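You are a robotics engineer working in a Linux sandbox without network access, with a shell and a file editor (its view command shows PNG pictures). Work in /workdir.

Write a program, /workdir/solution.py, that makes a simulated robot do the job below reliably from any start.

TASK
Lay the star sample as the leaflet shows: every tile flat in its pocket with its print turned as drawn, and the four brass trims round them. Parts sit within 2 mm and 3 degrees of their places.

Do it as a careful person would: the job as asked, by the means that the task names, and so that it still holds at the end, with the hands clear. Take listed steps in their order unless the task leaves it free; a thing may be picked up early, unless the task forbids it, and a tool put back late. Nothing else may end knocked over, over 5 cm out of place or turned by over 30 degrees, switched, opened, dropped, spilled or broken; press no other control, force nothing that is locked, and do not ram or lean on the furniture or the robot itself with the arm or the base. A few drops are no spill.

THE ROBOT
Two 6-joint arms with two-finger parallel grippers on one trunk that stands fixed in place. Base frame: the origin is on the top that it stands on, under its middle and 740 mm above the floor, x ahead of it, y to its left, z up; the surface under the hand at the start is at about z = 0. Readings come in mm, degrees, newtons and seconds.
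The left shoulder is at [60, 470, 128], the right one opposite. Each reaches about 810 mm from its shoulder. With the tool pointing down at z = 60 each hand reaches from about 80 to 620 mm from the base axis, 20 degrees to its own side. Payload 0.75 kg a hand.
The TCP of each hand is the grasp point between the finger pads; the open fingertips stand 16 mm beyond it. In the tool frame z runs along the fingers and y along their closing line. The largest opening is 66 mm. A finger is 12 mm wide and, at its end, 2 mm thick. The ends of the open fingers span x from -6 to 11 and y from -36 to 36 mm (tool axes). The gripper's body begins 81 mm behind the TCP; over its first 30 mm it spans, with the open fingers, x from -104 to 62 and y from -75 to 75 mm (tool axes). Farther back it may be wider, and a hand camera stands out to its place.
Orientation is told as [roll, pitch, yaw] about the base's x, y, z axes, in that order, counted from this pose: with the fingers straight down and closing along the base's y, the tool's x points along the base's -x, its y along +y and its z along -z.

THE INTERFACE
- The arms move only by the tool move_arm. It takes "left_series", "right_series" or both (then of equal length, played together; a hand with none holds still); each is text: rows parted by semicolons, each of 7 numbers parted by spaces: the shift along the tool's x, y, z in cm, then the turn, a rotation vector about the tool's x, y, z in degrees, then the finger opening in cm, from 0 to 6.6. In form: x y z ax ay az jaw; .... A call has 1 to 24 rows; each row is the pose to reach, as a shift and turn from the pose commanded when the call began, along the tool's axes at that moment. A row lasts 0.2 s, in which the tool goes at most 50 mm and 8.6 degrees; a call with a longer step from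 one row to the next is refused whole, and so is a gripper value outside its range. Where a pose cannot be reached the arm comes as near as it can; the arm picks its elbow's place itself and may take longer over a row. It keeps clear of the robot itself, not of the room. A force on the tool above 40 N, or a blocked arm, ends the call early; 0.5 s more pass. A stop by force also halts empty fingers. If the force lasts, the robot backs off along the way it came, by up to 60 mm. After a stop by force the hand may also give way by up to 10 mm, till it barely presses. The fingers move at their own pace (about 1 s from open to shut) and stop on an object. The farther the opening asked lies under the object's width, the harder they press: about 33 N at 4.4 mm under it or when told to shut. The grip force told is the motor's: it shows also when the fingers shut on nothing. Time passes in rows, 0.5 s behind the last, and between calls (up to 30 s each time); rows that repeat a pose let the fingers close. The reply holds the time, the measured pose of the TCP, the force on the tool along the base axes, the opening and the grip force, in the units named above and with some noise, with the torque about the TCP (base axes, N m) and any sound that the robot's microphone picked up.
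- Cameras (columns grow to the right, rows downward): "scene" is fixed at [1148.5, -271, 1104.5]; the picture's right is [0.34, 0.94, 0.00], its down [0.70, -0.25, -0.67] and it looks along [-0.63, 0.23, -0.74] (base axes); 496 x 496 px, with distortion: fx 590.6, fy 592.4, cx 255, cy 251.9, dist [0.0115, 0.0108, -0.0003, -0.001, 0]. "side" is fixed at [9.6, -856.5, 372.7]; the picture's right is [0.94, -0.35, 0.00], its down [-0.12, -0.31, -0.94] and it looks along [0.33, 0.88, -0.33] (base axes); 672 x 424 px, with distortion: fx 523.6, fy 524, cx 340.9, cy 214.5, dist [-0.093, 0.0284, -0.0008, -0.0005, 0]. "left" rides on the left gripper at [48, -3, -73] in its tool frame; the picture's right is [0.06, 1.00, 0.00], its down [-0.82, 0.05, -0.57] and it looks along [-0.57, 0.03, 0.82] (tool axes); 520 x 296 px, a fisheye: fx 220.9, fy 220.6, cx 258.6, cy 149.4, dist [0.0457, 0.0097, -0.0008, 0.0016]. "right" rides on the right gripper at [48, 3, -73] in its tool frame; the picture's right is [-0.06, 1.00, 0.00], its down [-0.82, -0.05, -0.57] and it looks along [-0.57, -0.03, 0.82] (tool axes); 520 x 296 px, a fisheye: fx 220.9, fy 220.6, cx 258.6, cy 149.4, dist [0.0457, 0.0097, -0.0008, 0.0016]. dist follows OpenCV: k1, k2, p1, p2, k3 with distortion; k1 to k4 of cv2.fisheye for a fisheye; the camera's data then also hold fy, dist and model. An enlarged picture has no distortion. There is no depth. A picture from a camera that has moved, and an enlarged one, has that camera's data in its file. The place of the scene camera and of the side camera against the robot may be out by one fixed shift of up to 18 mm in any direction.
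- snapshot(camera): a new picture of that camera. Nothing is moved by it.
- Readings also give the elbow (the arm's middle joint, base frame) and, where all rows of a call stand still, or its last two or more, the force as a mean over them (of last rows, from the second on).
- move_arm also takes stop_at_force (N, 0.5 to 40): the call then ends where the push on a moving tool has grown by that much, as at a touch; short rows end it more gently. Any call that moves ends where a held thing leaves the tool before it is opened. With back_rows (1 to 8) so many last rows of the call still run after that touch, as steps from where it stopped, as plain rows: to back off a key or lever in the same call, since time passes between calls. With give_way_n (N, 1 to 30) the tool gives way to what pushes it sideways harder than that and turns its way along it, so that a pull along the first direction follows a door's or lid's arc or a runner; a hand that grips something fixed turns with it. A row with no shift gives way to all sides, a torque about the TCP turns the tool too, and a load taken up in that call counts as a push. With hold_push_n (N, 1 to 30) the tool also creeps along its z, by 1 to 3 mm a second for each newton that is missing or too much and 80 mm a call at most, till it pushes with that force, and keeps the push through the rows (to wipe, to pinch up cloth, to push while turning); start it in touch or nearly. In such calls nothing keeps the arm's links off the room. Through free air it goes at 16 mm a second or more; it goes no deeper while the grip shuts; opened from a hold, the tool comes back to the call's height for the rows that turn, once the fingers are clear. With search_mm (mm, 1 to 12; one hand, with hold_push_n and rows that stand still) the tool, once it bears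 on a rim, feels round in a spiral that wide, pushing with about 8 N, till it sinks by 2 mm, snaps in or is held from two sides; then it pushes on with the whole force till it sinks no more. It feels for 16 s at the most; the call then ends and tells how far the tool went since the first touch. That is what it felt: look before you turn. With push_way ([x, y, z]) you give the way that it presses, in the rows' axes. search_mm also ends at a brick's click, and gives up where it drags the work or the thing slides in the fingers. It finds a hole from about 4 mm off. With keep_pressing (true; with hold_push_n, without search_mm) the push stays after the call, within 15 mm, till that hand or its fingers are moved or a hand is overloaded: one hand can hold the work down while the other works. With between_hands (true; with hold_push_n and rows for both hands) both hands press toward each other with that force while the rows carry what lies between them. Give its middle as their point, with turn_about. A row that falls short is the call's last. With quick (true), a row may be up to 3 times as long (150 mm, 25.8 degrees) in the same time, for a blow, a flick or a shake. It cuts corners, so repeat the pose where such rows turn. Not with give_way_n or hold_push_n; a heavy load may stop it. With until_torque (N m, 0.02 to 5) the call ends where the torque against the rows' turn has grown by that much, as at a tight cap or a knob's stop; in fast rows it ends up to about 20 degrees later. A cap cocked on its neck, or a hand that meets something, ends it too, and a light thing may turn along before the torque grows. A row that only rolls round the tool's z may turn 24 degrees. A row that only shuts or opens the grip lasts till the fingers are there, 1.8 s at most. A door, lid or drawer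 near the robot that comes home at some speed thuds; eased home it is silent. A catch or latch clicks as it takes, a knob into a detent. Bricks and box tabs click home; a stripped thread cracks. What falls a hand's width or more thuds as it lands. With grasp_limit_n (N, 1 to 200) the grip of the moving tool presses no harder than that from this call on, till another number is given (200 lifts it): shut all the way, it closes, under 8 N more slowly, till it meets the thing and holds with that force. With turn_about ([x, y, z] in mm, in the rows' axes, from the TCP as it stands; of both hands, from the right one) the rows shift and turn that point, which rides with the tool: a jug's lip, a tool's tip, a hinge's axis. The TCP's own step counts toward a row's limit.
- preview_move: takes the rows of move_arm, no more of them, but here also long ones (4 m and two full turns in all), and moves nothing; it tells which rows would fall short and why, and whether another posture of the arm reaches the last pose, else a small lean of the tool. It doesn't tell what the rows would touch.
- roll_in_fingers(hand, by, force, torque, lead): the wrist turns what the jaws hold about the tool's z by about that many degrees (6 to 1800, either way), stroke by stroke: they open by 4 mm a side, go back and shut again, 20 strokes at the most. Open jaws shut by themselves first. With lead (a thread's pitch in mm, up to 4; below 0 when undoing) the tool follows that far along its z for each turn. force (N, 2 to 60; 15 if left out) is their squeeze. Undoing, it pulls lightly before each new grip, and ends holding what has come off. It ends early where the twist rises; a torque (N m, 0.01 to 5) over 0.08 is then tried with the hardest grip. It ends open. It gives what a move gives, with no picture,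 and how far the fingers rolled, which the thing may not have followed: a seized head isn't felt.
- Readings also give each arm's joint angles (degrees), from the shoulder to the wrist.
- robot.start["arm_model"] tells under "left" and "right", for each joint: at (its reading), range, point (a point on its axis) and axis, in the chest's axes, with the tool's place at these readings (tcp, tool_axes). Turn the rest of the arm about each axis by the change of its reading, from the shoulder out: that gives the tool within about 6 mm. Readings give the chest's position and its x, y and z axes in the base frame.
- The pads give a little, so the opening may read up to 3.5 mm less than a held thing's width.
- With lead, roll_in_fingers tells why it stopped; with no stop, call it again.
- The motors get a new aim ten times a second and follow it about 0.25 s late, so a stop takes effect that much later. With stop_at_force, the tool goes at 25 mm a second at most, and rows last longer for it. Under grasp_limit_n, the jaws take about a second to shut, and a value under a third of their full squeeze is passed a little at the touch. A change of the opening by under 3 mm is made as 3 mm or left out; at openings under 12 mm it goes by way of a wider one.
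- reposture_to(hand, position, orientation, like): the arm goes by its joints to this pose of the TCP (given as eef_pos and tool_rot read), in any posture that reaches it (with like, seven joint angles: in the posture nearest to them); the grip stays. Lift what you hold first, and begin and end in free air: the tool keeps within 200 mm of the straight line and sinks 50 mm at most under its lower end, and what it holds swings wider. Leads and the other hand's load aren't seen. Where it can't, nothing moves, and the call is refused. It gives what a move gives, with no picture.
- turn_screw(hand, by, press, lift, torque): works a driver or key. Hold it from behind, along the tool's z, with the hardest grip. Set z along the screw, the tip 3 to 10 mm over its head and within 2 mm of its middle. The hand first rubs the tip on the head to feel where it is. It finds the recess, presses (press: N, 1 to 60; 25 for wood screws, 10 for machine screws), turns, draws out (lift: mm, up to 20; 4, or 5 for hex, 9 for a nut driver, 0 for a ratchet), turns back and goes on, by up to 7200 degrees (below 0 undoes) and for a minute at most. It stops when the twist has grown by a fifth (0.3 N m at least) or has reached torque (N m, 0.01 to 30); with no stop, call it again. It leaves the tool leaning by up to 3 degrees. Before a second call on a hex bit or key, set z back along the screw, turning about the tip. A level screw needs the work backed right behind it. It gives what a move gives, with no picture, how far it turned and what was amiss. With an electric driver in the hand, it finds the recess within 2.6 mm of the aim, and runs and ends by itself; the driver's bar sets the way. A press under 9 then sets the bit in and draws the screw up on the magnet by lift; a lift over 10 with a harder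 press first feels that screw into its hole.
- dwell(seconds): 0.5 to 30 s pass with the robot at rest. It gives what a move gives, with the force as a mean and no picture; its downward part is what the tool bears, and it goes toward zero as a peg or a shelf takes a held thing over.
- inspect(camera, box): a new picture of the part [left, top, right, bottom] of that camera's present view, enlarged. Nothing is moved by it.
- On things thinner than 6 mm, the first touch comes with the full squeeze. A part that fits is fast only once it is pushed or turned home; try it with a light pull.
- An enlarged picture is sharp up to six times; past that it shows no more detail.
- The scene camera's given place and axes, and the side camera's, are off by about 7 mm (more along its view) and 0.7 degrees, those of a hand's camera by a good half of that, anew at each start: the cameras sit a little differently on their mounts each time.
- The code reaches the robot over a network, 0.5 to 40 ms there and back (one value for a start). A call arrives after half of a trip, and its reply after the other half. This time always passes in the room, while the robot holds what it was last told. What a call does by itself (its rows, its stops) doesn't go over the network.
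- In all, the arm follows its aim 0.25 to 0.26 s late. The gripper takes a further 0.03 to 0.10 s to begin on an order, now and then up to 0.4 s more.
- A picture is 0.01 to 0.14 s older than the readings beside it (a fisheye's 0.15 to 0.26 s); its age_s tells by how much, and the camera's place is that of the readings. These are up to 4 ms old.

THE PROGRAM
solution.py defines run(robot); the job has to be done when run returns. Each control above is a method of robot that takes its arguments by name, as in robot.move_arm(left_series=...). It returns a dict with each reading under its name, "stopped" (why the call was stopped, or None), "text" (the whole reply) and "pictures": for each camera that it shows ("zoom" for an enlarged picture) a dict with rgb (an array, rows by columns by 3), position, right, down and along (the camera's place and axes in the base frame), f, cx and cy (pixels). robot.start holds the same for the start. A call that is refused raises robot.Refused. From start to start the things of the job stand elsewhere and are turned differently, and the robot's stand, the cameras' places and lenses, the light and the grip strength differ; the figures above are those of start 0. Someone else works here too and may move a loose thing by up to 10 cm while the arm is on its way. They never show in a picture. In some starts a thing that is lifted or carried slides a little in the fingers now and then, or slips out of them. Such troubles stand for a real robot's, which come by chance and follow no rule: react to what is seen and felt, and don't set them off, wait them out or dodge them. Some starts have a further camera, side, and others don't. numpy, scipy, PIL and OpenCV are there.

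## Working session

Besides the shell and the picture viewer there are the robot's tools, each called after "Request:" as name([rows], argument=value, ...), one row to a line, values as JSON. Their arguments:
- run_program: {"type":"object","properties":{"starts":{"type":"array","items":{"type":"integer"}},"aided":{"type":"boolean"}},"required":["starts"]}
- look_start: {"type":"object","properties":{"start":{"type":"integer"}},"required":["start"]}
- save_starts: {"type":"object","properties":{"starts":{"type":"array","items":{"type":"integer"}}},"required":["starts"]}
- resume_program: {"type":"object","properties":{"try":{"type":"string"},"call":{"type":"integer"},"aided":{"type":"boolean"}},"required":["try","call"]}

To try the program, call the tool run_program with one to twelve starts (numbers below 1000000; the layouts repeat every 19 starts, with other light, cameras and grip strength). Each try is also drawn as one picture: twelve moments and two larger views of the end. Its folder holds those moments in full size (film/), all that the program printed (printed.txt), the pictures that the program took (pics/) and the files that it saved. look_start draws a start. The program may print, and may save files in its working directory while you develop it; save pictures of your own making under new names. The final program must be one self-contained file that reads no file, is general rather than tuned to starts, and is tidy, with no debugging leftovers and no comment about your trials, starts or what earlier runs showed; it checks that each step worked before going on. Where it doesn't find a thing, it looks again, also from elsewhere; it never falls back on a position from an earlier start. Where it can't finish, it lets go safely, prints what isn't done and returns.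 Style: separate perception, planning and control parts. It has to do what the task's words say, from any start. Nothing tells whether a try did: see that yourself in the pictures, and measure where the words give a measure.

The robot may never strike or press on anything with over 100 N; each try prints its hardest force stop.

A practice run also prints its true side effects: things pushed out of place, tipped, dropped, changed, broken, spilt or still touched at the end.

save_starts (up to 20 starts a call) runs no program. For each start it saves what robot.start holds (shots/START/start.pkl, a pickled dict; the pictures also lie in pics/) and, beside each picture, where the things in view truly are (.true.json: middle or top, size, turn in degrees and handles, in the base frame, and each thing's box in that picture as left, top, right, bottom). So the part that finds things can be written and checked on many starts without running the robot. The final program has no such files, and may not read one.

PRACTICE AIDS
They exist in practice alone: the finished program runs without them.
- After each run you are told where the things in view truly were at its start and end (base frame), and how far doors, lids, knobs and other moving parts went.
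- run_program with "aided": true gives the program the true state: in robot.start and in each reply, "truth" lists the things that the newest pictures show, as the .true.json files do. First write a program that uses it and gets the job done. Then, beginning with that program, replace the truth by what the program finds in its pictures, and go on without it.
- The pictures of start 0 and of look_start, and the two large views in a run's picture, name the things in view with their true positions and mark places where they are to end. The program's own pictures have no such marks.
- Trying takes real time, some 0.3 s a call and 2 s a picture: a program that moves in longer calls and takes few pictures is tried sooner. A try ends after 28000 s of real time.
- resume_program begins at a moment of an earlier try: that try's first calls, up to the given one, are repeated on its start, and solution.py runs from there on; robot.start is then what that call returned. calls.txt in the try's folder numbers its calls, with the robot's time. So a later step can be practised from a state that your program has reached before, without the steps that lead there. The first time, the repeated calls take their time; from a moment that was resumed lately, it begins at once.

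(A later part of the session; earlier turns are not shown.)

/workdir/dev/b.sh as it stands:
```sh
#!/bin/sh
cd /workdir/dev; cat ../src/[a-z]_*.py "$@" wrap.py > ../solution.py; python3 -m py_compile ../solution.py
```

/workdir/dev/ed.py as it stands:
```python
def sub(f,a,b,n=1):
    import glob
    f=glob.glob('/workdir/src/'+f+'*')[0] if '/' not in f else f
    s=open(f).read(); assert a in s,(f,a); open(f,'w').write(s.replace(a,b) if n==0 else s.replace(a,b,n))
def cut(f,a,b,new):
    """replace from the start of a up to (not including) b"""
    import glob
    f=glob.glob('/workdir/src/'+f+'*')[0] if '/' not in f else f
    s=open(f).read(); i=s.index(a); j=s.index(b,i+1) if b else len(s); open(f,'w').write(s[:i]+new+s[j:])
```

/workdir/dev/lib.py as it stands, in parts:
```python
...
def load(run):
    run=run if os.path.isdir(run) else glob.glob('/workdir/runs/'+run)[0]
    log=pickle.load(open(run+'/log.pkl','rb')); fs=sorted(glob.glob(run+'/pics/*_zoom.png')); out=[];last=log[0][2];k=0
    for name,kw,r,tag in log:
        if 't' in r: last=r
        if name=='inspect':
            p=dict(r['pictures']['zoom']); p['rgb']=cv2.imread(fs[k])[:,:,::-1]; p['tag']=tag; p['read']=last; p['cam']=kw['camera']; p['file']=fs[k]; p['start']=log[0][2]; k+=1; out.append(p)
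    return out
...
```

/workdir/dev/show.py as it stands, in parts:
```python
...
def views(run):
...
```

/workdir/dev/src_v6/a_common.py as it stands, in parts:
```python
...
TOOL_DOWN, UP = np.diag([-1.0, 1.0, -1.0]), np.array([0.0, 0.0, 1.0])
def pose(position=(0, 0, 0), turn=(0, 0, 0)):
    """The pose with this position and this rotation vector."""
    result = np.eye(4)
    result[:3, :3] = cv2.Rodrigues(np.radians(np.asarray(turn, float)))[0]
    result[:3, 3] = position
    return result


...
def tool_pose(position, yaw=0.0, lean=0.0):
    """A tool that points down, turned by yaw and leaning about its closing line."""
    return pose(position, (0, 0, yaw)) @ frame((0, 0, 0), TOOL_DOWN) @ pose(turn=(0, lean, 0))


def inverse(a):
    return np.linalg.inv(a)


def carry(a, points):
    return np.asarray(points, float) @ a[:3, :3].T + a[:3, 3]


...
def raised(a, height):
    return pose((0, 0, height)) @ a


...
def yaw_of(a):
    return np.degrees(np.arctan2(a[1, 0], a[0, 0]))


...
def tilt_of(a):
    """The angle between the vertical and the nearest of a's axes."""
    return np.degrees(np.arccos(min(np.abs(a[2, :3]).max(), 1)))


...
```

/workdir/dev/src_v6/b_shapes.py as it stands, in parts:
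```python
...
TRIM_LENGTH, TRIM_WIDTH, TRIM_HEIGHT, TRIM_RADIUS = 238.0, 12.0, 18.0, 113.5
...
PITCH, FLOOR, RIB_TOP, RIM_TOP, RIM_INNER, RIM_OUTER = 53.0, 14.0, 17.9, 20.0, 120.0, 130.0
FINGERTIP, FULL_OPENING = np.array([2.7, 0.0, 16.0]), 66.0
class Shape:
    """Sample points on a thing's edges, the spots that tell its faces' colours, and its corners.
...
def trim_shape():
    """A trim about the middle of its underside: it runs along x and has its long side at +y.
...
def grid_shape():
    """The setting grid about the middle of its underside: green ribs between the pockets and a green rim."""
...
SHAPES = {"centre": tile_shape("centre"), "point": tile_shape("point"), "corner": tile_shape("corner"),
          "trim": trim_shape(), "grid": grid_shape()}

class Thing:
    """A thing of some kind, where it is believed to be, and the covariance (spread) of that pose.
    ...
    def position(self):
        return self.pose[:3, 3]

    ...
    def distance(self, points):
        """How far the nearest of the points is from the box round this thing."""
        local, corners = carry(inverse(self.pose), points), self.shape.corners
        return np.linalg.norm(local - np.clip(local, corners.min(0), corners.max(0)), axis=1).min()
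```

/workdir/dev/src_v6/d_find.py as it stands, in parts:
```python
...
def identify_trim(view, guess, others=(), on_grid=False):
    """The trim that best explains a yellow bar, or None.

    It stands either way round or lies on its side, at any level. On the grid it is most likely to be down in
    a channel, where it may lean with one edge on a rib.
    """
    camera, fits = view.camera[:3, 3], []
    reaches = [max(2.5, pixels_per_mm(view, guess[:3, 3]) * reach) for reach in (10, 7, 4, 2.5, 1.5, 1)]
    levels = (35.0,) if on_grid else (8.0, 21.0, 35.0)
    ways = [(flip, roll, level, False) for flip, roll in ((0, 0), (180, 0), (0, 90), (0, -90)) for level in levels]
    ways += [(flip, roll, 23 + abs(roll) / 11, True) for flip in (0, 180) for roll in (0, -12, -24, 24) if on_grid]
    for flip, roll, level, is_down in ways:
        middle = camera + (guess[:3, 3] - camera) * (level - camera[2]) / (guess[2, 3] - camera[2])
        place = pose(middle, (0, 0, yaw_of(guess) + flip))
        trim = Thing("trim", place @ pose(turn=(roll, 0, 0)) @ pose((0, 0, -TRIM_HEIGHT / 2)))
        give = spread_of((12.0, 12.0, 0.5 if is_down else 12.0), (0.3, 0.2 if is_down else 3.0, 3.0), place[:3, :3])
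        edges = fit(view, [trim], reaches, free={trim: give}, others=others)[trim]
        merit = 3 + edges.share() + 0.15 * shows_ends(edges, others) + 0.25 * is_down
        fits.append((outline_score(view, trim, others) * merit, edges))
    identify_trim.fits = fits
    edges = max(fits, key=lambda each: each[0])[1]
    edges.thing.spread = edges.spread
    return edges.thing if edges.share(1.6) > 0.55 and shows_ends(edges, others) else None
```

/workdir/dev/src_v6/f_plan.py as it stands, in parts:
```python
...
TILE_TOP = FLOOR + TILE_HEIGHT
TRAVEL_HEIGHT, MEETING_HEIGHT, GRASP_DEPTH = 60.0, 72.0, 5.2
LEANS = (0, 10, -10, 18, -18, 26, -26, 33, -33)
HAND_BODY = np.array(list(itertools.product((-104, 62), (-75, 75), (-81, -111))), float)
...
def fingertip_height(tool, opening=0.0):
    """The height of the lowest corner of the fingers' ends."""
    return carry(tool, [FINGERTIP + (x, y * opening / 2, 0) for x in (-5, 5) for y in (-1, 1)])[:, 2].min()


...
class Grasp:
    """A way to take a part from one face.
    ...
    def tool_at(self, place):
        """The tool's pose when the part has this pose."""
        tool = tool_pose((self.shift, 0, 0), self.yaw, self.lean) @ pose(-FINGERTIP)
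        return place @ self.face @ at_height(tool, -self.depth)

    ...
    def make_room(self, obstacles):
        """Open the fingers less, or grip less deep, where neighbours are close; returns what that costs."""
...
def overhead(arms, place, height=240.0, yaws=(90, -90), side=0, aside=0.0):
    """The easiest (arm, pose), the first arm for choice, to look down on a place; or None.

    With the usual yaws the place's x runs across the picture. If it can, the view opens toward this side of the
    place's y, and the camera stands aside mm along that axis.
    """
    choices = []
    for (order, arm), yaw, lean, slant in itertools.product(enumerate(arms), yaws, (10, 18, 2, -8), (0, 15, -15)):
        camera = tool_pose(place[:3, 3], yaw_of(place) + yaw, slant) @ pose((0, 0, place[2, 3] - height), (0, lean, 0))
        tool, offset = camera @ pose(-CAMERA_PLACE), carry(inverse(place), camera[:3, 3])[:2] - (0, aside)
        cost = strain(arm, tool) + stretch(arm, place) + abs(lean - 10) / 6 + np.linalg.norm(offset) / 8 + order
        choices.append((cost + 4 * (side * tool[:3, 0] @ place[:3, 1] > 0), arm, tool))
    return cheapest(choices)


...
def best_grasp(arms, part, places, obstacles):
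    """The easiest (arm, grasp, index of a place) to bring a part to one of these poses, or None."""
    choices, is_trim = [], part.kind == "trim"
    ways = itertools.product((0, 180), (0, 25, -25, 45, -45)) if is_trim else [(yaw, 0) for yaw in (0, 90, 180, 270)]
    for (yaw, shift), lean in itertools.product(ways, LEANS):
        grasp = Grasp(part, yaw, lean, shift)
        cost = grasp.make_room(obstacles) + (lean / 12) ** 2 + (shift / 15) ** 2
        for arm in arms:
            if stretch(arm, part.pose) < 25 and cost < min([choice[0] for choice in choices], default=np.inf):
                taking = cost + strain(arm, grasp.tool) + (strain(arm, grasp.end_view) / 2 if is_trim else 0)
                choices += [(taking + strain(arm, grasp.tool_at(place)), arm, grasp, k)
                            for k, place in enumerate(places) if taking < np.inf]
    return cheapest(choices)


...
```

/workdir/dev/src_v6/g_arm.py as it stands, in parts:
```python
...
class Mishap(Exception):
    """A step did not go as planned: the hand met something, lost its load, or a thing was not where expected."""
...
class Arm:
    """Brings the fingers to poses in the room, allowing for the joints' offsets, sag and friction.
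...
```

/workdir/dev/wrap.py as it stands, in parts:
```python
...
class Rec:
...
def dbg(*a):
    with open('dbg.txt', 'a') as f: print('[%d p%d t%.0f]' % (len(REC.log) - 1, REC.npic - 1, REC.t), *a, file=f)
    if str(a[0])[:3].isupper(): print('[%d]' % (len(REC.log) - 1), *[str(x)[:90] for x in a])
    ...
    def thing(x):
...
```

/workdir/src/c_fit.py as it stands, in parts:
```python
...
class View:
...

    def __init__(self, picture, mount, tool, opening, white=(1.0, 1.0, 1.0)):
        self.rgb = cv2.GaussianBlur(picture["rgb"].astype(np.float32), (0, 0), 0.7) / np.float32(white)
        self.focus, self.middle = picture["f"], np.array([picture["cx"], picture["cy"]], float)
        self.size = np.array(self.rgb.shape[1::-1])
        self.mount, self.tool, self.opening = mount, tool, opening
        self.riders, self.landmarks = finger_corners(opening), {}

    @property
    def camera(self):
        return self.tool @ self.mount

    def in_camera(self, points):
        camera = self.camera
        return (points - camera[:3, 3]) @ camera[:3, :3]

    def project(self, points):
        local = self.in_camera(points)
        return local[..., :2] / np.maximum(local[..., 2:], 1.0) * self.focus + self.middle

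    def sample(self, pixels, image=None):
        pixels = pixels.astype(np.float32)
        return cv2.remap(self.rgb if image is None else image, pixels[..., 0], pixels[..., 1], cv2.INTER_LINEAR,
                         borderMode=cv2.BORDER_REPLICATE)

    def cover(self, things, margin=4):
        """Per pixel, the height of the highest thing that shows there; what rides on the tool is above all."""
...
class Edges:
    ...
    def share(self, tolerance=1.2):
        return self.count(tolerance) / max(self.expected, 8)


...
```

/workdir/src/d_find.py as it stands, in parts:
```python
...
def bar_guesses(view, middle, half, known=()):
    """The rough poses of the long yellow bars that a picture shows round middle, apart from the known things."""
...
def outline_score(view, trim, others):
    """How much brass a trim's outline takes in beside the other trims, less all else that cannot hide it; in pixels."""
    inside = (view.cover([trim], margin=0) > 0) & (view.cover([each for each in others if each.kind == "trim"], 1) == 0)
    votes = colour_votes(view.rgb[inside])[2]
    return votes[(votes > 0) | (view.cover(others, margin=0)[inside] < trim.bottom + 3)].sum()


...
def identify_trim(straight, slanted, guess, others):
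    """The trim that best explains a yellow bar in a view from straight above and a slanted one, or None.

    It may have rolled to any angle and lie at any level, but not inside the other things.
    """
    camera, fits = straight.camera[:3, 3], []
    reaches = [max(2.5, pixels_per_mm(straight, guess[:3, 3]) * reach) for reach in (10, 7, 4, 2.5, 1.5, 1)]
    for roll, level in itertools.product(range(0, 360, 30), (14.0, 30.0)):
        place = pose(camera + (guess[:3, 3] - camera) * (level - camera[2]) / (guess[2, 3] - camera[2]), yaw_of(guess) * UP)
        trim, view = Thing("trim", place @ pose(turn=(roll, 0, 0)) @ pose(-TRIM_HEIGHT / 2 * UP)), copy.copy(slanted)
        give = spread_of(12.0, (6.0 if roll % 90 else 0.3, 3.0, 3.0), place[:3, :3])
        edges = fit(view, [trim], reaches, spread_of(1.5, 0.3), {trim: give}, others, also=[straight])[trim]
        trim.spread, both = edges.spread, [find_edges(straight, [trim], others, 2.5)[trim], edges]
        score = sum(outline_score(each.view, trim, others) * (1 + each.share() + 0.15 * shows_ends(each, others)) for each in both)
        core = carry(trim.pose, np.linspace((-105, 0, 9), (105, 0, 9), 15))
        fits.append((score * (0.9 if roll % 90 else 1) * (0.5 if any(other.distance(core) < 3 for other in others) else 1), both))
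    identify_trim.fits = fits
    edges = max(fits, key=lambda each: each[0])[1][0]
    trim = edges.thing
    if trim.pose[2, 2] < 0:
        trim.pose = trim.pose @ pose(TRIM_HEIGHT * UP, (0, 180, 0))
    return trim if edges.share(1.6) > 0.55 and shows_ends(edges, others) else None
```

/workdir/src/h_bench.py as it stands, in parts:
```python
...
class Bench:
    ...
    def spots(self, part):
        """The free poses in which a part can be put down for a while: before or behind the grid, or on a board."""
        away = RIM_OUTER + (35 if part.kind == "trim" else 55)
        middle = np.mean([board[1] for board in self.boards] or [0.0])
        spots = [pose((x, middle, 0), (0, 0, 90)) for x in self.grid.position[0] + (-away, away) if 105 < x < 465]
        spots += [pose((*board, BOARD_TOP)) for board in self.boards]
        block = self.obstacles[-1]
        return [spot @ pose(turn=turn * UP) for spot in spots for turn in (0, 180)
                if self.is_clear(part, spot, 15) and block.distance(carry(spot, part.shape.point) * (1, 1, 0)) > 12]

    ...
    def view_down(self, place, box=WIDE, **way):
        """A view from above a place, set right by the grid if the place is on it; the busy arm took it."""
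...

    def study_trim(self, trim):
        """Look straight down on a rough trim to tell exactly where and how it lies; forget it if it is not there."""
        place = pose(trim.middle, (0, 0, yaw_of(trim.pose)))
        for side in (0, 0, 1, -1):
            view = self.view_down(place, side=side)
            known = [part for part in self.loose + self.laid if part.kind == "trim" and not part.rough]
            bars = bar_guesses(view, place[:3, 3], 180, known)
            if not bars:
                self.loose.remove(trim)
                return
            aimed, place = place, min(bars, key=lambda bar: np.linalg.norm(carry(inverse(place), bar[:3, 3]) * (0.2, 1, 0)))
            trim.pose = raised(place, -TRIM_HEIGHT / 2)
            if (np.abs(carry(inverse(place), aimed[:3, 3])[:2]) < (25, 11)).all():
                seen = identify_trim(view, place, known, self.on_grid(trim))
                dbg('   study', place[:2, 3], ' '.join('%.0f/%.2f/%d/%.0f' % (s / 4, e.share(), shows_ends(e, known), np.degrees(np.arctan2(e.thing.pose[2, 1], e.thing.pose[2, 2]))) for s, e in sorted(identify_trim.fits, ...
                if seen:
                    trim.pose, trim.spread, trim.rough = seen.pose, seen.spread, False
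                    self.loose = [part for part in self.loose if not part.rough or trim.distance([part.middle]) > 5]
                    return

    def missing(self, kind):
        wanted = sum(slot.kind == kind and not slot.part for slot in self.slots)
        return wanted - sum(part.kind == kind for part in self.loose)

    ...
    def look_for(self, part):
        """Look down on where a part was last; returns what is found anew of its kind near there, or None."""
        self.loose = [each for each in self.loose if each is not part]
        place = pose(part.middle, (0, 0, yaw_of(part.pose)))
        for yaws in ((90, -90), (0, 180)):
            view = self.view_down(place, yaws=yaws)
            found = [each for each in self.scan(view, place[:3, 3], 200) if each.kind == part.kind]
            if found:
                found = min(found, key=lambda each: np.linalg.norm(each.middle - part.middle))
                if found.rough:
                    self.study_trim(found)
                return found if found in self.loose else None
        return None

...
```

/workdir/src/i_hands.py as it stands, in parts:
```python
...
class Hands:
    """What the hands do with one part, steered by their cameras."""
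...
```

```bash
cd /workdir/dev; python3 - <<'E'
from ed import *
sub('d_','< trim.bottom + 3)','< trim.bottom + 4.5)')
sub('d_','''    for roll, level in itertools.product(range(0, 360, 30), (14.0, 30.0)):
        place = pose(camera + (guess[:3, 3] - camera) * (level - camera[2]) / (guess[2, 3] - camera[2]), yaw_of(guess) * UP)
''','''    ways = [*itertools.product((0, 180), (0, 30, -30, 60, -60)), (0, 90), (0, -90)]
    for (flip, roll), level in itertools.product(ways, (14.0, 30.0)):
        middle = camera + (guess[:3, 3] - camera) * (level - camera[2]) / (guess[2, 3] - camera[2])
        place = pose(middle, (0, 0, yaw_of(guess) + flip))
''')
sub('d_','''    trim = edges.thing
    if trim.pose[2, 2] < 0:
        trim.pose = trim.pose @ pose(TRIM_HEIGHT * UP, (0, 180, 0))
    return trim if''','''    return edges.thing if''')
sub('f_','(10, 18, 2, -8), (0, 15, -15)):','(10, 18, 2, -8), SLANTS):')
sub('f_','LEANS = (0, 10, -10, 18, -18, 26, -26, 33, -33)','LEANS, SLANTS = (0, 10, -10, 18, -18, 26, -26, 33, -33), (0, 15, -15, 28, -28)')
sub('f_','''        tool = tool_pose((self.shift, 0, 0), self.yaw, self.lean) @ pose(-FINGERTIP)
''','''        spot = (0, self.shift, 0) if self.yaw % 180 else (self.shift, 0, 0)
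        tool = tool_pose(spot, self.yaw, self.lean) @ pose(-FINGERTIP)
''')
sub('f_','''    ways = itertools.product((0, 180), (0, 25, -25, 45, -45)) if is_trim else [(yaw, 0) for yaw in (0, 90, 180, 270)]
    for (yaw, shift), lean in itertools.product(ways, LEANS):
        grasp = Grasp(part, yaw, lean, shift)
        cost = grasp.make_room(obstacles) + (lean / 12) ** 2 + (shift / 15) ** 2
''','''    shifts = (0, 25, -25, 45, -45) if is_trim else (0, 10, -10) if tilt_of(part.pose) > 10 else (0,)
    for yaw, shift, lean in itertools.product(range(0, 360, 180 if is_trim else 90), shifts, LEANS):
        grasp = Grasp(part, yaw, lean, shift)
        cost = grasp.make_room(obstacles) + (lean / 12) ** 2 + (shift / 15) ** 2 + (grasp.tool[2, 1] / 0.2) ** 2
''')
cut('h_','''    @property
    def obstacles''','''    @property
    def busy_first''','''    @property
    def solids(self):
        """The grid as a block as high as its ribs, and the four sides of its rim."""
        return [Thing("grid", self.grid.pose, SHAPES["block"]),
                *(Thing("grid", self.grid.pose @ pose(turn=yaw * UP), SHAPES["rim"]) for yaw in (0, 90, 180, 270))]

    @property
    def obstacles(self):
        return [*self.loose, *self.laid, *self.solids]

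''')
sub('h_','block = self.obstacles[-1]','block = self.solids[0]')
sub('b_','''          "trim": trim_shape(), "grid": grid_shape()}''','''          "trim": trim_shape(), "grid": grid_shape(),
          "block": Shape(list(itertools.product((-RIM_OUTER, RIM_OUTER), (-RIM_OUTER, RIM_OUTER), (0, RIB_TOP)))),
          "rim": Shape(list(itertools.product((-RIM_OUTER, RIM_OUTER), (RIM_INNER + 1, RIM_OUTER), (0, RIM_TOP))))}''')
cut('h_','    def study_trim(','    def missing(','''    def study_trim(self, trim):
        """Look at a rough trim from above and aslant to tell exactly how it lies; forget it if it is not there."""
        place = pose(trim.middle, (0, 0, yaw_of(trim.pose)))
        for side in (0, 0, 1, -1):
            view, known = self.view_down(place, side=side), [each for each in self.obstacles if not each.rough]
            bars = bar_guesses(view, place[:3, 3], 180, [part for part in known if part.kind == "trim"])
            if not bars:
                self.loose.remove(trim)
                return
            aimed, place = place, min(bars, key=lambda bar: np.linalg.norm(carry(inverse(place), bar[:3, 3]) * (0.2, 1, 0)))
            trim.pose = raised(place, -TRIM_HEIGHT / 2)
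            if (np.abs(carry(inverse(place), aimed[:3, 3])[:2]) < (25, 11)).all():
                slanted = self.view_down(place, aside=SLANT_ASIDE * np.sign(view.tool[:3, 0] @ place[:3, 1]))
                seen = identify_trim(view, slanted, place, known)
                record_study(self, view, slanted, place, known, seen)
                if seen:
                    trim.pose, trim.spread, trim.rough = seen.pose, seen.spread, False
                    self.loose = [part for part in self.loose if not part.rough or trim.distance([part.middle]) > 5]
                    return

''')
sub('f_','TRAVEL_HEIGHT, MEETING_HEIGHT, GRASP_DEPTH = 60.0, 72.0, 5.2','TRAVEL_HEIGHT, MEETING_HEIGHT, GRASP_DEPTH, SLANT_ASIDE = 60.0, 72.0, 5.2, 105.0')
sub('h_','''        for yaws in ((90, -90), (0, 180)):
            view = self.view_down(place, yaws=yaws)
''','''        for turn, aside in ((0, 0.0), *((turn, SLANT_ASIDE) for turn in (90, 180, 270, 0))):
            view = self.view_down(place @ pose(turn=turn * UP), aside=aside)
''')
sub('h_','"""Look down on where a part was last;','"""Look at where a part was last, from above and from all round;')
E
cat >> wrap.py <<'E'
STUDIES = []
def record_study(bench, view, slanted, place, known, seen):
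    dbg('   study', place[:2, 3], ' '.join('%.0f/%.2f/%.2f/%.0f/%.0f' % (s / 8, e[0].share(), e[1].share(), np.degrees(np.arctan2(e[0].thing.pose[2, 1], e[0].thing.pose[2, 2])), e[0].thing.middle[2]) for s, e in sorted(identify_trim.fits, key=lambda x: -x[0])[:6]), seen and (seen.middle, round(yaw_of(seen.pose), 1), seen.pose[2, :3]))
    vs = [view, slanted]
    if globals().get('CHAOS') and any(np.linalg.norm(place[:2, 3] - p) < 150 for p in DROPS[-1:]):
        try: vs.append(bench.view_down(place, aside=-SLANT_ASIDE * np.sign(view.tool[:3, 0] @ place[:3, 1])))
        except Mishap: pass
    STUDIES.append(dict(views=[(v.number, v.tool) for v in vs], place=place, grid=bench.grid.pose, known=[(t.kind, t.pose) for t in known if t.kind != 'grid'], seen=seen and seen.pose))
    pickle.dump(STUDIES, open('studies.pkl', 'wb'))
E
cat > chaos.py <<'E'

CHAOS, DROPS = dict(tile=0.4, trim=0.55), []
_send, _take = Arm.send, Hands.take
def send(self, poses):
    fate = getattr(self, 'fate', None)
    if self.load and fate is not None and len(poses) > 8 and fingertip_height(self.tool) > 50 and np.linalg.norm((poses[-1] - poses[0])[:2, 3]) > 40:
        k = max(3, int(fate * (len(poses) - 2))); self.fate = None
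        _send(self, poses[:k]); DROPS.append(self.tool[:2, 3]); self.opening = min(66, self.load.breadth + 14)
        dbg('DROP', self.load.part.kind, self.tool[:3, 3])
        _send(self, [poses[k - 1]] * 2); self.opening = 0; _send(self, [poses[k - 1]])
        raise Mishap('chaos: the held thing left the tool')
    _send(self, poses)
def take(self, arm, grasp):
    global RNG
    if 'RNG' not in globals(): RNG = np.random.default_rng(int(abs(self.bench.grid.position[0] * 1000)))
    arm.fate = None; _take(self, arm, grasp); kind = 'trim' if grasp.part.kind == 'trim' else 'tile'
    count = take.__dict__.setdefault(kind, [])
    if RNG.random() < CHAOS[kind] and len(count) < 6: arm.fate = RNG.uniform(0.3, 1.0); count.append(1)
Arm.send, Hands.take = send, take
E
cat > t27.py <<'E'
from show import *
get,N=views('028_start18'); V={}
for n in (224,225,226,227,244,261,263):
    v,f=get(n); g=[x for x in f if x['things'][0][0]=='grid'][-1]; v.tool=g['tool']; G=g['things'][0][1]; laid=[Thing(k,P) for k,P,c,e in g['things'][1:]]; V[n]=v
    print(n,carry(inverse(G),v.camera[:3,3]))
solids=[Thing("grid", G, SHAPES["block"]),*(Thing("grid", G @ pose(turn=yaw * UP), SHAPES["rim"]) for yaw in (0, 90, 180, 270))]
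for a,b in ((225,224),(225,244),(225,261),(225,263)):
    bar=bar_guesses(V[a],V[a].camera[:3,3],180,[t for t in laid if t.kind=='trim'])[0]
    t0=time.time(); seen=identify_trim(V[a],V[b],bar,laid+solids)
    print(a,b,'%.1f s'%(time.time()-t0),' '.join('%.0f/%.2f/%.2f/%.0f/%.0f' % (s / 8, e[0].share(), e[1].share(), np.degrees(np.arctan2(e[0].thing.pose[2, 1], e[0].thing.pose[2, 2])), e[0].thing.middle[2]) for s, e in sorted(identify_trim.fits, key=lambda x: -x[0])[:6]), seen and seen.middle)
E
python3 t27.py
```

```text
224 [121.56  17.8  232.81]
225 [128.14 146.07 160.72]
226 [121.15  67.5  165.6 ]
227 [120.99  64.24 126.18]
244 [117.94  19.56 232.17]
261 [174.75 191.69 122.56]
263 [118.55  18.8  232.38]Traceback (most recent call last):
  File "/workdir/dev/t27.py", line 8, in <module>
    bar=bar_guesses(V[a],V[a].camera[:3,3],180,[t for t in laid if t.kind=='trim'])[0]
        ~~~~~~~~~~~~~~~~~~~~~~~~~~~~~~~~~~~~~~~~~~~~~~~~~~~~~~~~~~~~~~~~~~~~~~~~~~~^^^
IndexError: list index out of range
```

```bash
cd /workdir/dev; sed -i 's/((225,224),(225,244),(225,261),(225,263))/((224,225),(224,261),(244,226))/' t27.py; python3 t27.py | tail -3; grep -E "p22[3-6] " ../runs/028_start18/dbg.txt | cut -c1-250
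```

```text
224 225 2.1 s 4669/0.99/1.00/90/25 4617/0.99/0.95/90/26 3845/0.86/0.71/30/26 3795/0.95/0.62/-90/30 3748/0.94/0.61/-90/29 3441/0.78/0.68/-30/25 [455.02  33.92  25.44]
224 261 1.9 s 3837/0.99/0.52/90/26 3824/0.99/0.48/90/25 3350/0.83/0.40/30/27 3317/0.85/0.34/29/28 3052/0.79/0.36/-30/25 3015/0.94/0.30/-90/29 [455.1   33.91  25.62]
244 226 1.9 s 5212/0.98/0.89/90/25 5184/0.94/0.89/90/25 5108/0.95/0.93/-90/30 5081/0.94/0.94/-90/32 4694/0.84/0.91/30/25 4595/0.80/0.84/30/24 [454.97  35.07  25.47]
[543 p224 t766]    study [456.36  39.54] 9744/0.98/1/-90 9521/0.69/1/24 9130/0.65/0/24 8727/0.88/0/90 8621/0.63/0/-24 8394/0.48/0/-24 (array([455.  ,  35.53,  36.25]), np.float64(86.7), array([-0.01, -1.  , -0.  ]))
[543 p224 t766] FOUND ('trim', array([455.  ,  35.53,  36.25]), 87, 1)
[543 p224 t766] STAND UP left [463.98  35.01  36.25] 180 0 7.0 to [ 338.36 -228.56   12.  ]
[546 p225 t776]    end part 1.00 seen [-0.   -3.23 -5.61 -0.73  0.04  0.01] -> [ 0.01 -2.34 -1.39] z 28.6 tilt 0.1
[548 p226 t778]    above part 0.85 seen [-0.23  0.01 -0.47 -0.2   0.01 -0.28] -> [-0.18 -0.02 -0.14] z 28.5 tilt 0.1
```

```bash
cd /workdir/dev; ./b.sh audit.py chaos.py; python3 t5.py 2>&1 | tail -5
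```

```text
10 10 [309.   -29.39  74.12] [array([ -2.03,  10.04, 120.09,  -0.4 ,  59.91,  -1.84]), array([ 42.67,  21.93, 101.48,  58.13,  47.91,   0.78]), array([52.42, 26.04, 94.07, 56.05, 42.73, 11.01]), array([ 41.67,  17.95, 103.68,   7.28,  66.08,  38.22])]
17 l10/0 l10/1 l0/0 r0/0 l10/1 l0/0 r0/0 r0/0 l0/0 l0/0 r0/0 r0/0 l0/0 r0/0 r0/0 r0/0 [H 6 l [ 340. -281.]] [H 6 r [340. 201.]] l0/0 l0/0 r0/0 r0/1 14s
10 10 [330.    28.12  61.39] [array([  0.69,  10.04, 120.11,   0.14,  59.9 ,   0.56]), array([42.17, 25.93, 94.72, 56.03, 49.77,  3.55]), array([49.18, 26.44, 93.39, 55.82, 45.2 ,  9.08]), array([ 38.65,  15.09, 108.15,   6.92,  64.79,  35.21])]
18 10 [330.    23.88  61.39] [array([  13.65,   -5.07,  142.05,   -9.67,   25.76, -158.33]), array([47.76, 32.3 , 84.64, 55.5 , 55.75, 10.15]), array([41.14, 24.59, 96.54, 56.25, 50.24,  2.39]), array([ 30.59,  16.24, 106.39,   5.57,  66.15,  27.89])]
18 l10/0 l0/0 l0/0 r0/0 l0/0 l10/0 r0/0 r18/1 l0/0 l0/0 r0/0 r0/0 l10/0 r0/0 r10/0 r18/2 [H 6 l [ 340. -228.]] [H 6 r [341. 270.]] l-10/3 l0/0 r0/1 r0/0 11s
```

Request:
run_program(starts=[41,42,43,44,45,46,47,48,49,50,51,55])

```text
start 41: the program ran to its end; ended at 675 s after 415 calls; force stops 0; side effects: none; picture: runs/029_start41/film.png
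truly, at the start (base frame, mm): tile setting grid middle [316.0, 15.0, 10.0], turned -84.0 degrees; point tile middle [232.0, 212.0, 18.0], turned -180.0 degrees; point tile middle [304.0, 212.0, 18.0], turned 1.0 degrees; point tile middle [376.0, 212.0, 18.0], turned 177.0 degrees; corner tile middle [448.0, 212.0, 18.0], turned 2.0 degrees; point tile middle [232.0, 290.0, 18.0], turned -90.0 degrees; centre tile middle [304.0, 290.0, 18.0], turned 93.0 degrees; centre tile middle [376.0, 290.0, 18.0], turned -176.0 degrees; centre tile middle [448.0, 290.0, 18.0], turned 88.0 degrees; point tile middle [232.0, -192.0, 18.0], turned 0.0 degrees; point tile middle [304.0, -192.0, 18.0], turned 89.0 degrees; corner tile middle [376.0, -192.0, 18.0], turned 178.0 degrees; corner tile middle [448.0, -192.0, 18.0], turned 92.0 degrees; centre tile middle [232.0, -270.0, 18.0], turned 177.0 degrees; point tile middle [304.0, -270.0, 18.0], turned 180.0 degrees; corner tile middle [376.0, -270.0, 18.0], turned 87.0 degrees
truly, at the end (base frame, mm): tile setting grid middle [316.0, 15.0, 10.0], turned -84.0 degrees; point tile middle [232.0, 212.0, 18.0], turned -180.0 degrees; point tile middle [392.0, 50.0, 20.0], turned -84.0 degrees; point tile middle [376.0, 212.0, 18.0], turned 177.0 degrees; corner tile middle [448.0, 212.0, 18.0], turned 2.0 degrees; point tile middle [234.0, 33.0, 20.0], turned -173.0 degrees; centre tile middle [286.0, 39.0, 20.0], turned 96.0 degrees; centre tile middle [339.0, 44.0, 20.0], turned 6.0 degrees; centre tile middle [345.0, -8.0, 20.0], turned -84.0 degrees; point tile middle [398.0, -2.0, 20.0], turned 6.0 degrees; point tile middle [304.0, -192.0, 18.0], turned 89.0 degrees; corner tile middle [376.0, -192.0, 18.0], turned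 178.0 degrees; corner tile middle [448.0, -192.0, 18.0], turned 92.0 degrees; centre tile middle [292.0, -14.0, 20.0], turned -174.0 degrees; point tile middle [304.0, -270.0, 18.0], turned 180.0 degrees; corner tile middle [376.0, -270.0, 18.0], turned 87.0 degrees
), 3, 0)
[361] MISHAP no point part can be taken
Mishap: no point part can be taken
[366] FOUND ('point', array([ 450.38, -271.07,   18.21]), 3, 1)
[366] MISHAP no point part can be taken
Mishap: no point part can be taken
[370] FOUND ('point', array([ 450.89, -270.61,   18.79]), 3, 0)
[370] MISHAP no point part can be taken
Mishap: no point part can be taken
[375] FOUND ('point', array([ 450.62, -269.04,   17.81]), 3, 1)
[375] MISHAP no point part can be taken
Mishap: no point part can be taken
[380] FOUND ('point', array([ 450.46, -269.9 ,   18.63]), 3, 1)
[380] MISHAP no point part can be taken
Mishap: no point part can be taken
[385] FOUND ('point', array([ 449.92, -268.08,   18.3 ]), 3, 1)
[385] MISHAP no point part can be taken
Mishap: no point part can be taken
[390] FOUND ('point', array([ 450.4 , -271.21,   17.57]), 3, 1)
[390] MISHAP no point part can be taken
Mishap: no point part can be taken
[395] FOUND ('point', array([ 450.41, -267.73,   18.23]), 3, 1)
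[395] MISHAP no point part can be taken
Mishap: no point part can be taken
[402] FOUND ('point', array([ 449.93, -267.34,   19.12]), 3, 0)
[402] MISHAP no point part can be taken
Mishap: no point part can be taken
[407] FOUND ('point', array([ 450.24, -268.36,   18.97]), 3, 0)
[407] MISHAP no point part can be taken
Mishap: no point part can be taken
[412] FOUND ('point', array([ 450.42, -270.43,   18.98]), 3, 0)
[412] MISHAP no point part can be taken
Mishap: no point part can be taken
Giving up: too many tries have failed
Not done: the point tile of step 3 at (-80, -26) mm from the grid's middle
Not done: the point tile of step 4 at (26, 80) mm from the grid's middle
Not done: the point tile of step 4 at (-26, 80) mm from the grid's middle
Not done: the point tile of step 4 at (-27, -80) mm from the grid's middle
Not done: the point tile of step 4 at (26, -80) mm from the grid's middle
Not done: the corner tile of step 5 at (80, 80) mm from the grid's middle
Not done: the corner tile of step 5 at (-80, 80) mm from the grid's middle
Not done: the corner tile of step 5 at (-80, -79) mm from the grid's middle
Not done: the corner tile of step 5 at (79, -80) mm from the grid's middle
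Not done: the trim of step 6 at (0, 114) mm from the grid's middle
Not done: the trim of step 6 at (-114, 0) mm from the grid's middle
Not done: the trim of step 6 at (-0, -114) mm from the grid's middle
Not done: the trim of step 6 at (114, -0) mm from the grid's middle
cpu 50 s, sim 675 s, calls 416, pictures 136

start 42: the program ran to its end; ended at 3085 s after 1399 calls; force stops 0; side effects: st tile9 is still touched; picture: runs/029_start42/film.png
truly, at the start (base frame, mm): tile setting grid middle [335.0, -40.0, 10.0], turned -90.0 degrees; point tile middle [230.0, 146.0, 18.0], turned 51.0 degrees; point tile middle [304.0, 162.0, 18.0], turned 1.0 degrees; point tile middle [376.0, 162.0, 18.0], turned 177.0 degrees; corner tile middle [448.0, 162.0, 18.0], turned 2.0 degrees; point tile middle [232.0, 240.0, 18.0], turned -90.0 degrees; centre tile middle [304.0, 240.0, 18.0], turned 93.0 degrees; centre tile middle [376.0, 240.0, 18.0], turned -176.0 degrees; centre tile middle [448.0, 240.0, 18.0], turned 88.0 degrees; point tile middle [232.0, -242.0, 18.0], turned 0.0 degrees; point tile middle [304.0, -242.0, 18.0], turned 89.0 degrees; corner tile middle [376.0, -242.0, 18.0], turned 178.0 degrees; corner tile middle [448.0, -242.0, 18.0], turned 92.0 degrees; centre tile middle [232.0, -320.0, 18.0], turned 177.0 degrees; point tile middle [304.0, -320.0, 18.0], turned 180.0 degrees; corner tile middle [376.0, -320.0, 18.0], turned 87.0 degrees
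truly, at the end (base frame, mm): tile setting grid middle [337.0, -78.0, 10.0], turned -89.0 degrees; point tile middle [258.0, -51.0, 20.0], turned -179.0 degrees; point tile middle [416.0, -50.0, 20.0], turned -89.0 degrees; point tile middle [310.0, 2.0, 20.0], turned 1.0 degrees; corner tile middle [416.0, 3.0, 20.0], turned 1.0 degrees; point tile middle [363.0, 3.0, 20.0], turned 91.0 degrees; centre tile middle [363.0, -51.0, 20.0], turned 1.0 degrees; centre tile middle [310.0, -52.0, 20.0], turned 91.0 degrees; centre tile middle [310.0, -105.0, 20.0], turned -179.0 degrees; point tile middle [258.0, -104.0, 20.0], turned 91.0 degrees; point tile middle [365.0, -156.0, 20.0], turned -179.0 degrees; corner tile middle [259.0, -157.0, 20.0], turned 1.0 degrees; corner tile middle [257.0, 2.0, 20.0], turned -179.0 degrees; centre tile middle [363.0, -103.0, 20.0], turned -89.0 degrees; point tile middle [416.0, -103.0, 20.0], turned 1.0 degrees; corner tile middle [417.0, -156.0, 20.0], turned 91.0 degrees
4.41,   17.87]), -23, 2)
[1281] DROP trim [367.33 -52.6   73.33]
[1283] MISHAP chaos: the held thing left the tool
Mishap: chaos: the held thing left the tool
[1295] FOUND ('trim', array([367.9 , -46.48,  40.62]), -88, 0)
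[1311] MISHAP a trim part is not where it was
Mishap: a trim part is not where it was
[1339] FOUND ('trim', array([368.82, -58.13,  21.  ]), -87, 0)
[1367] MISHAP a trim part is not where it was
Mishap: a trim part is not where it was
[1369] MISHAP a pose is out of reach
Mishap: a pose is out of reach
[1370] MISHAP a pose is out of reach
Mishap: a pose is out of reach
[1371] MISHAP a pose is out of reach
Mishap: a pose is out of reach
[1372] MISHAP a pose is out of reach
Mishap: a pose is out of reach
[1373] MISHAP a pose is out of reach
Mishap: a pose is out of reach
[1374] MISHAP a pose is out of reach
Mishap: a pose is out of reach
[1375] MISHAP a pose is out of reach
Mishap: a pose is out of reach
[1376] MISHAP a pose is out of reach
Mishap: a pose is out of reach
[1377] MISHAP a pose is out of reach
Mishap: a pose is out of reach
[1378] MISHAP a pose is out of reach
Mishap: a pose is out of reach
Giving up: too many tries have failed
The hands are not clear yet: a pose is out of reach
The hands are not clear yet: a pose is out of reach
The hands are not clear yet: a pose is out of reach
Not done: the trim of step 6 at (114, -0) mm from the grid's middle
Traceback (most recent call last):
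  File "solution.py", line 2082, in run
    try: _run(REC)
         ~~~~^^^^^
  File "solution.py", line 1984, in run
    job.finish()
    ~~~~~~~~~~^^
  File "solution.py", line 2007, in finish
    if len(self.open_slots()) < 4: audit(self)
                                   ~~~~~^^^^^^
  File "solution.py", line 2003, in audit
    b.use(None)
    ~~~~~^^^^^^
  File "solution.py", line 1357, in use
    self.park(self.busy)
    ~~~~~~~~~^^^^^^^^^^^
  File "solution.py", line 1361, in park
    self.rise(arm, 130)
    ~~~~~~~~~^^^^^^^^^^
  File "solution.py", line 1370, in rise
    arm.move(twisted(arm.chain.place(joints), arm.drift), pace=20)
    ~~~~~~~~^^^^^^^^^^^^^^^^^^^^^^^^^^^^^^^^^^^^^^^^^^^^^^^^^^^^^^
  File "solution.py", line 1246, in move
    path += self.chain.line(path[-1], self.joints_for(tool), pace)
                                      ~~~~~~~~~~~~~~~^^^^^^
  File "solution.py", line 1202, in joints_for
    raise Mishap("a pose is out of reach")
<run_path>.Mishap: a pose is out of reach

cpu 384 s, sim 3085 s, calls 1399, pictures 510

start 43: the program ran to its end; ended at 3304 s after 1335 calls; force stops 0; side effects: none; picture: runs/029_start43/film.png
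truly, at the start (base frame, mm): tile setting grid middle [317.0, 14.0, 10.0], turned -83.0 degrees; point tile middle [238.0, 218.0, 18.0], turned -177.0 degrees; point tile middle [310.0, 221.0, 18.0], turned 4.0 degrees; point tile middle [382.0, 225.0, 18.0], turned 180.0 degrees; corner tile middle [454.0, 228.0, 18.0], turned 5.0 degrees; point tile middle [234.0, 296.0, 18.0], turned -87.0 degrees; centre tile middle [306.0, 299.0, 18.0], turned 95.0 degrees; centre tile middle [378.0, 302.0, 18.0], turned -173.0 degrees; centre tile middle [450.0, 306.0, 18.0], turned 90.0 degrees; point tile middle [232.0, -192.0, 18.0], turned 0.0 degrees; point tile middle [304.0, -192.0, 18.0], turned 89.0 degrees; corner tile middle [376.0, -192.0, 18.0], turned 178.0 degrees; corner tile middle [448.0, -192.0, 18.0], turned 92.0 degrees; centre tile middle [232.0, -270.0, 18.0], turned 177.0 degrees; point tile middle [304.0, -270.0, 18.0], turned 180.0 degrees; corner tile middle [376.0, -270.0, 18.0], turned 87.0 degrees
truly, at the end (base frame, mm): tile setting grid middle [317.0, 14.0, 10.0], turned -83.0 degrees; point tile middle [238.0, 218.0, 18.0], turned -177.0 degrees; point tile middle [310.0, 223.0, 18.0], turned 4.0 degrees; point tile middle [382.0, 225.0, 18.0], turned 180.0 degrees; corner tile middle [454.0, 228.0, 18.0], turned 5.0 degrees; point tile middle [234.0, 296.0, 18.0], turned -87.0 degrees; centre tile middle [301.0, 170.0, 14.0], turned 93.0 degrees; centre tile middle [341.0, 43.0, 20.0], turned 6.0 degrees; centre tile middle [288.0, 37.0, 20.0], turned 97.0 degrees; point tile middle [232.0, -192.0, 18.0], turned 0.0 degrees; point tile middle [304.0, -192.0, 18.0], turned 89.0 degrees; corner tile middle [376.0, -192.0, 18.0],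 turned 178.0 degrees; corner tile middle [448.0, -192.0, 18.0], turned 92.0 degrees; centre tile middle [294.0, -16.0, 20.0], turned -173.0 degrees; point tile middle [304.0, -270.0, 18.0], turned 180.0 degrees; corner tile middle [376.0, -270.0, 18.0], turned 87.0 degrees
an be taken
[716] MISHAP no centre part can be taken
Mishap: no centre part can be taken
[760] MISHAP no centre part can be taken
Mishap: no centre part can be taken
[804] MISHAP no centre part can be taken
Mishap: no centre part can be taken
[848] MISHAP no centre part can be taken
Mishap: no centre part can be taken
[892] MISHAP no centre part can be taken
Mishap: no centre part can be taken
[936] MISHAP no centre part can be taken
Mishap: no centre part can be taken
[980] MISHAP no centre part can be taken
Mishap: no centre part can be taken
[1024] MISHAP no centre part can be taken
Mishap: no centre part can be taken
[1068] MISHAP no centre part can be taken
Mishap: no centre part can be taken
[1112] MISHAP no centre part can be taken
Mishap: no centre part can be taken
[1156] MISHAP no centre part can be taken
Mishap: no centre part can be taken
[1200] MISHAP no centre part can be taken
Mishap: no centre part can be taken
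[1244] MISHAP no centre part can be taken
Mishap: no centre part can be taken
[1288] MISHAP no centre part can be taken
Mishap: no centre part can be taken
[1332] MISHAP no centre part can be taken
Mishap: no centre part can be taken
Giving up: too many tries have failed
Not done: the centre tile of step 2 at (26, -27) mm from the grid's middle
Not done: the point tile of step 3 at (80, 26) mm from the grid's middle
Not done: the point tile of step 3 at (-80, 27) mm from the grid's middle
Not done: the point tile of step 3 at (-80, -26) mm from the grid's middle
Not done: the point tile of step 3 at (80, -27) mm from the grid's middle
Not done: the point tile of step 4 at (26, 80) mm from the grid's middle
Not done: the point tile of step 4 at (-26, 80) mm from the grid's middle
Not done: the point tile of step 4 at (-27, -80) mm from the grid's middle
Not done: the point tile of step 4 at (26, -80) mm from the grid's middle
Not done: the corner tile of step 5 at (80, 80) mm from the grid's middle
Not done: the corner tile of step 5 at (-80, 80) mm from the grid's middle
Not done: the corner tile of step 5 at (-80, -79) mm from the grid's middle
Not done: the corner tile of step 5 at (79, -80) mm from the grid's middle
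Not done: the trim of step 6 at (0, 114) mm from the grid's middle
Not done: the trim of step 6 at (-114, 0) mm from the grid's middle
Not done: the trim of step 6 at (-0, -114) mm from the grid's middle
Not done: the trim of step 6 at (114, -0) mm from the grid's middle
cpu 619 s, sim 3304 s, calls 1336, pictures 488

start 44: the program ran to its end; ended at 3528 s after 1427 calls; force stops 0; side effects: none; picture: runs/029_start44/film.png
truly, at the start (base frame, mm): tile setting grid middle [308.0, 50.0, 10.0], turned -88.0 degrees; point tile middle [232.0, 262.0, 18.0], turned -180.0 degrees; point tile middle [304.0, 262.0, 18.0], turned 1.0 degrees; point tile middle [376.0, 262.0, 18.0], turned 177.0 degrees; corner tile middle [448.0, 262.0, 18.0], turned 2.0 degrees; point tile middle [232.0, 340.0, 18.0], turned -90.0 degrees; centre tile middle [304.0, 340.0, 18.0], turned 93.0 degrees; centre tile middle [376.0, 340.0, 18.0], turned -176.0 degrees; centre tile middle [448.0, 340.0, 18.0], turned 88.0 degrees; point tile middle [232.0, -142.0, 18.0], turned 0.0 degrees; point tile middle [304.0, -142.0, 18.0], turned 89.0 degrees; corner tile middle [376.0, -142.0, 18.0], turned 178.0 degrees; corner tile middle [448.0, -142.0, 18.0], turned 92.0 degrees; centre tile middle [232.0, -220.0, 18.0], turned 177.0 degrees; point tile middle [304.0, -220.0, 18.0], turned 180.0 degrees; corner tile middle [376.0, -220.0, 18.0], turned 87.0 degrees
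truly, at the end (base frame, mm): tile setting grid middle [308.0, 50.0, 10.0], turned -88.0 degrees; point tile middle [232.0, 262.0, 18.0], turned -180.0 degrees; point tile middle [304.0, 263.0, 18.0], turned 1.0 degrees; point tile middle [376.0, 263.0, 18.0], turned 176.0 degrees; corner tile middle [448.0, 262.0, 18.0], turned 2.0 degrees; point tile middle [327.0, 222.0, 19.0], turned 91.0 degrees; centre tile middle [336.0, 24.0, 20.0], turned -88.0 degrees; centre tile middle [334.0, 77.0, 20.0], turned 2.0 degrees; centre tile middle [283.0, 23.0, 20.0], turned -178.0 degrees; point tile middle [232.0, -142.0, 18.0], turned 0.0 degrees; point tile middle [304.0, -142.0, 18.0], turned 89.0 degrees; corner tile middle [376.0, -142.0, 18.0], turned 178.0 degrees; corner tile middle [448.0, -142.0, 18.0], turned 92.0 degrees; centre tile middle [281.0, 75.0, 20.0], turned 92.0 degrees; point tile middle [304.0, -220.0, 18.0], turned 180.0 degrees; corner tile middle [376.0, -220.0, 18.0], turned 87.0 degrees
h
Mishap: a pose is out of reach
[727] MISHAP a pose is out of reach
Mishap: a pose is out of reach
[768] MISHAP a pose is out of reach
Mishap: a pose is out of reach
[809] MISHAP a pose is out of reach
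Mishap: a pose is out of reach
[850] MISHAP a pose is out of reach
Mishap: a pose is out of reach
[891] MISHAP a pose is out of reach
Mishap: a pose is out of reach
[932] MISHAP a pose is out of reach
Mishap: a pose is out of reach
[973] MISHAP a pose is out of reach
Mishap: a pose is out of reach
[1014] MISHAP a pose is out of reach
Mishap: a pose is out of reach
[1055] MISHAP a pose is out of reach
Mishap: a pose is out of reach
[1096] MISHAP a pose is out of reach
Mishap: a pose is out of reach
[1137] MISHAP a pose is out of reach
Mishap: a pose is out of reach
[1178] MISHAP a pose is out of reach
Mishap: a pose is out of reach
[1219] MISHAP a pose is out of reach
Mishap: a pose is out of reach
[1260] MISHAP a pose is out of reach
Mishap: a pose is out of reach
[1301] MISHAP a pose is out of reach
Mishap: a pose is out of reach
[1342] MISHAP a pose is out of reach
Mishap: a pose is out of reach
[1383] MISHAP a pose is out of reach
Mishap: a pose is out of reach
[1424] MISHAP a pose is out of reach
Mishap: a pose is out of reach
Giving up: too many tries have failed
Not done: the point tile of step 3 at (80, 26) mm from the grid's middle
Not done: the point tile of step 3 at (-80, 27) mm from the grid's middle
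Not done: the point tile of step 3 at (-80, -26) mm from the grid's middle
Not done: the point tile of step 3 at (80, -27) mm from the grid's middle
Not done: the point tile of step 4 at (26, 80) mm from the grid's middle
Not done: the point tile of step 4 at (-26, 80) mm from the grid's middle
Not done: the point tile of step 4 at (-27, -80) mm from the grid's middle
Not done: the point tile of step 4 at (26, -80) mm from the grid's middle
Not done: the corner tile of step 5 at (80, 80) mm from the grid's middle
Not done: the corner tile of step 5 at (-80, 80) mm from the grid's middle
Not done: the corner tile of step 5 at (-80, -79) mm from the grid's middle
Not done: the corner tile of step 5 at (79, -80) mm from the grid's middle
Not done: the trim of step 6 at (0, 114) mm from the grid's middle
Not done: the trim of step 6 at (-114, 0) mm from the grid's middle
Not done: the trim of step 6 at (-0, -114) mm from the grid's middle
Not done: the trim of step 6 at (114, -0) mm from the grid's middle
cpu 654 s, sim 3528 s, calls 1428, pictures 522

start 45: the program ran to its end; ended at 1009 s after 642 calls; force stops 0; side effects: none; picture: runs/029_start45/film.png
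truly, at the start (base frame, mm): tile setting grid middle [310.0, 9.0, 10.0], turned -95.0 degrees; point tile middle [232.0, 212.0, 18.0], turned -180.0 degrees; point tile middle [304.0, 212.0, 18.0], turned 1.0 degrees; point tile middle [376.0, 212.0, 18.0], turned 177.0 degrees; corner tile middle [448.0, 212.0, 18.0], turned 2.0 degrees; point tile middle [232.0, 290.0, 18.0], turned -90.0 degrees; centre tile middle [304.0, 290.0, 18.0], turned 93.0 degrees; centre tile middle [376.0, 290.0, 18.0], turned -176.0 degrees; centre tile middle [448.0, 290.0, 18.0], turned 88.0 degrees; point tile middle [232.0, -192.0, 18.0], turned 0.0 degrees; point tile middle [304.0, -192.0, 18.0], turned 89.0 degrees; corner tile middle [376.0, -192.0, 18.0], turned 178.0 degrees; corner tile middle [448.0, -192.0, 18.0], turned 92.0 degrees; centre tile middle [232.0, -270.0, 18.0], turned 177.0 degrees; point tile middle [304.0, -270.0, 18.0], turned 180.0 degrees; corner tile middle [376.0, -270.0, 18.0], turned 87.0 degrees
truly, at the end (base frame, mm): tile setting grid middle [310.0, 9.0, 10.0], turned -95.0 degrees; point tile middle [343.0, 86.0, 20.0], turned 85.0 degrees; point tile middle [392.0, 29.0, 20.0], turned -95.0 degrees; point tile middle [291.0, 90.0, 20.0], turned -5.0 degrees; corner tile middle [396.0, 81.0, 20.0], turned -5.0 degrees; point tile middle [233.0, 42.0, 20.0], turned 175.0 degrees; centre tile middle [287.0, 38.0, 20.0], turned 85.0 degrees; centre tile middle [282.0, -15.0, 20.0], turned 175.0 degrees; centre tile middle [340.0, 33.0, 20.0], turned -5.0 degrees; point tile middle [387.0, -24.0, 20.0], turned -5.0 degrees; point tile middle [229.0, -11.0, 20.0], turned 85.0 degrees; corner tile middle [238.0, 95.0, 20.0], turned 175.0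 degrees; corner tile middle [224.0, -63.0, 20.0], turned -5.0 degrees; centre tile middle [335.0, -19.0, 20.0], turned -95.0 degrees; point tile middle [278.0, -68.0, 20.0], turned -95.0 degrees; corner tile middle [383.0, -76.0, 20.0], turned 85.0 degrees
 [ 339.7  -226.87   12.  ]
[611] MISHAP a trim part is not where it was
Mishap: a trim part is not where it was
[612] MISHAP a pose is out of reach
Mishap: a pose is out of reach
[613] MISHAP a pose is out of reach
Mishap: a pose is out of reach
[614] MISHAP a pose is out of reach
Mishap: a pose is out of reach
[615] MISHAP a pose is out of reach
Mishap: a pose is out of reach
[616] MISHAP a pose is out of reach
Mishap: a pose is out of reach
[617] MISHAP a pose is out of reach
Mishap: a pose is out of reach
[618] MISHAP a pose is out of reach
Mishap: a pose is out of reach
[619] MISHAP a pose is out of reach
Mishap: a pose is out of reach
[620] MISHAP a pose is out of reach
Mishap: a pose is out of reach
[621] MISHAP a pose is out of reach
Mishap: a pose is out of reach
[622] MISHAP a pose is out of reach
Mishap: a pose is out of reach
[623] MISHAP a pose is out of reach
Mishap: a pose is out of reach
[624] MISHAP a pose is out of reach
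Mishap: a pose is out of reach
[625] MISHAP a pose is out of reach
Mishap: a pose is out of reach
[626] MISHAP a pose is out of reach
Mishap: a pose is out of reach
[627] MISHAP a pose is out of reach
Mishap: a pose is out of reach
[628] MISHAP a pose is out of reach
Mishap: a pose is out of reach
[629] MISHAP a pose is out of reach
Mishap: a pose is out of reach
[630] MISHAP a pose is out of reach
Mishap: a pose is out of reach
[631] MISHAP a pose is out of reach
Mishap: a pose is out of reach
[632] MISHAP a pose is out of reach
Mishap: a pose is out of reach
[633] MISHAP a pose is out of reach
Mishap: a pose is out of reach
[634] MISHAP a pose is out of reach
Mishap: a pose is out of reach
[635] MISHAP a pose is out of reach
Mishap: a pose is out of reach
[636] MISHAP a pose is out of reach
Mishap: a pose is out of reach
[637] MISHAP a pose is out of reach
Mishap: a pose is out of reach
[638] MISHAP a pose is out of reach
Mishap: a pose is out of reach
[639] MISHAP a pose is out of reach
Mishap: a pose is out of reach
Giving up: too many tries have failed
The hands are not clear yet: a pose is out of reach
The hands are not clear yet: a pose is out of reach
The hands are not clear yet: a pose is out of reach
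Not done: the trim of step 6 at (0, 114) mm from the grid's middle
Not done: the trim of step 6 at (-114, 0) mm from the grid's middle
Not done: the trim of step 6 at (-0, -114) mm from the grid's middle
Not done: the trim of step 6 at (114, -0) mm from the grid's middle
cpu 66 s, sim 1009 s, calls 643, pictures 231

start 46: the program ran to its end; ended at 1100 s after 556 calls; force stops 0; side effects: none; picture: runs/029_start46/film.png
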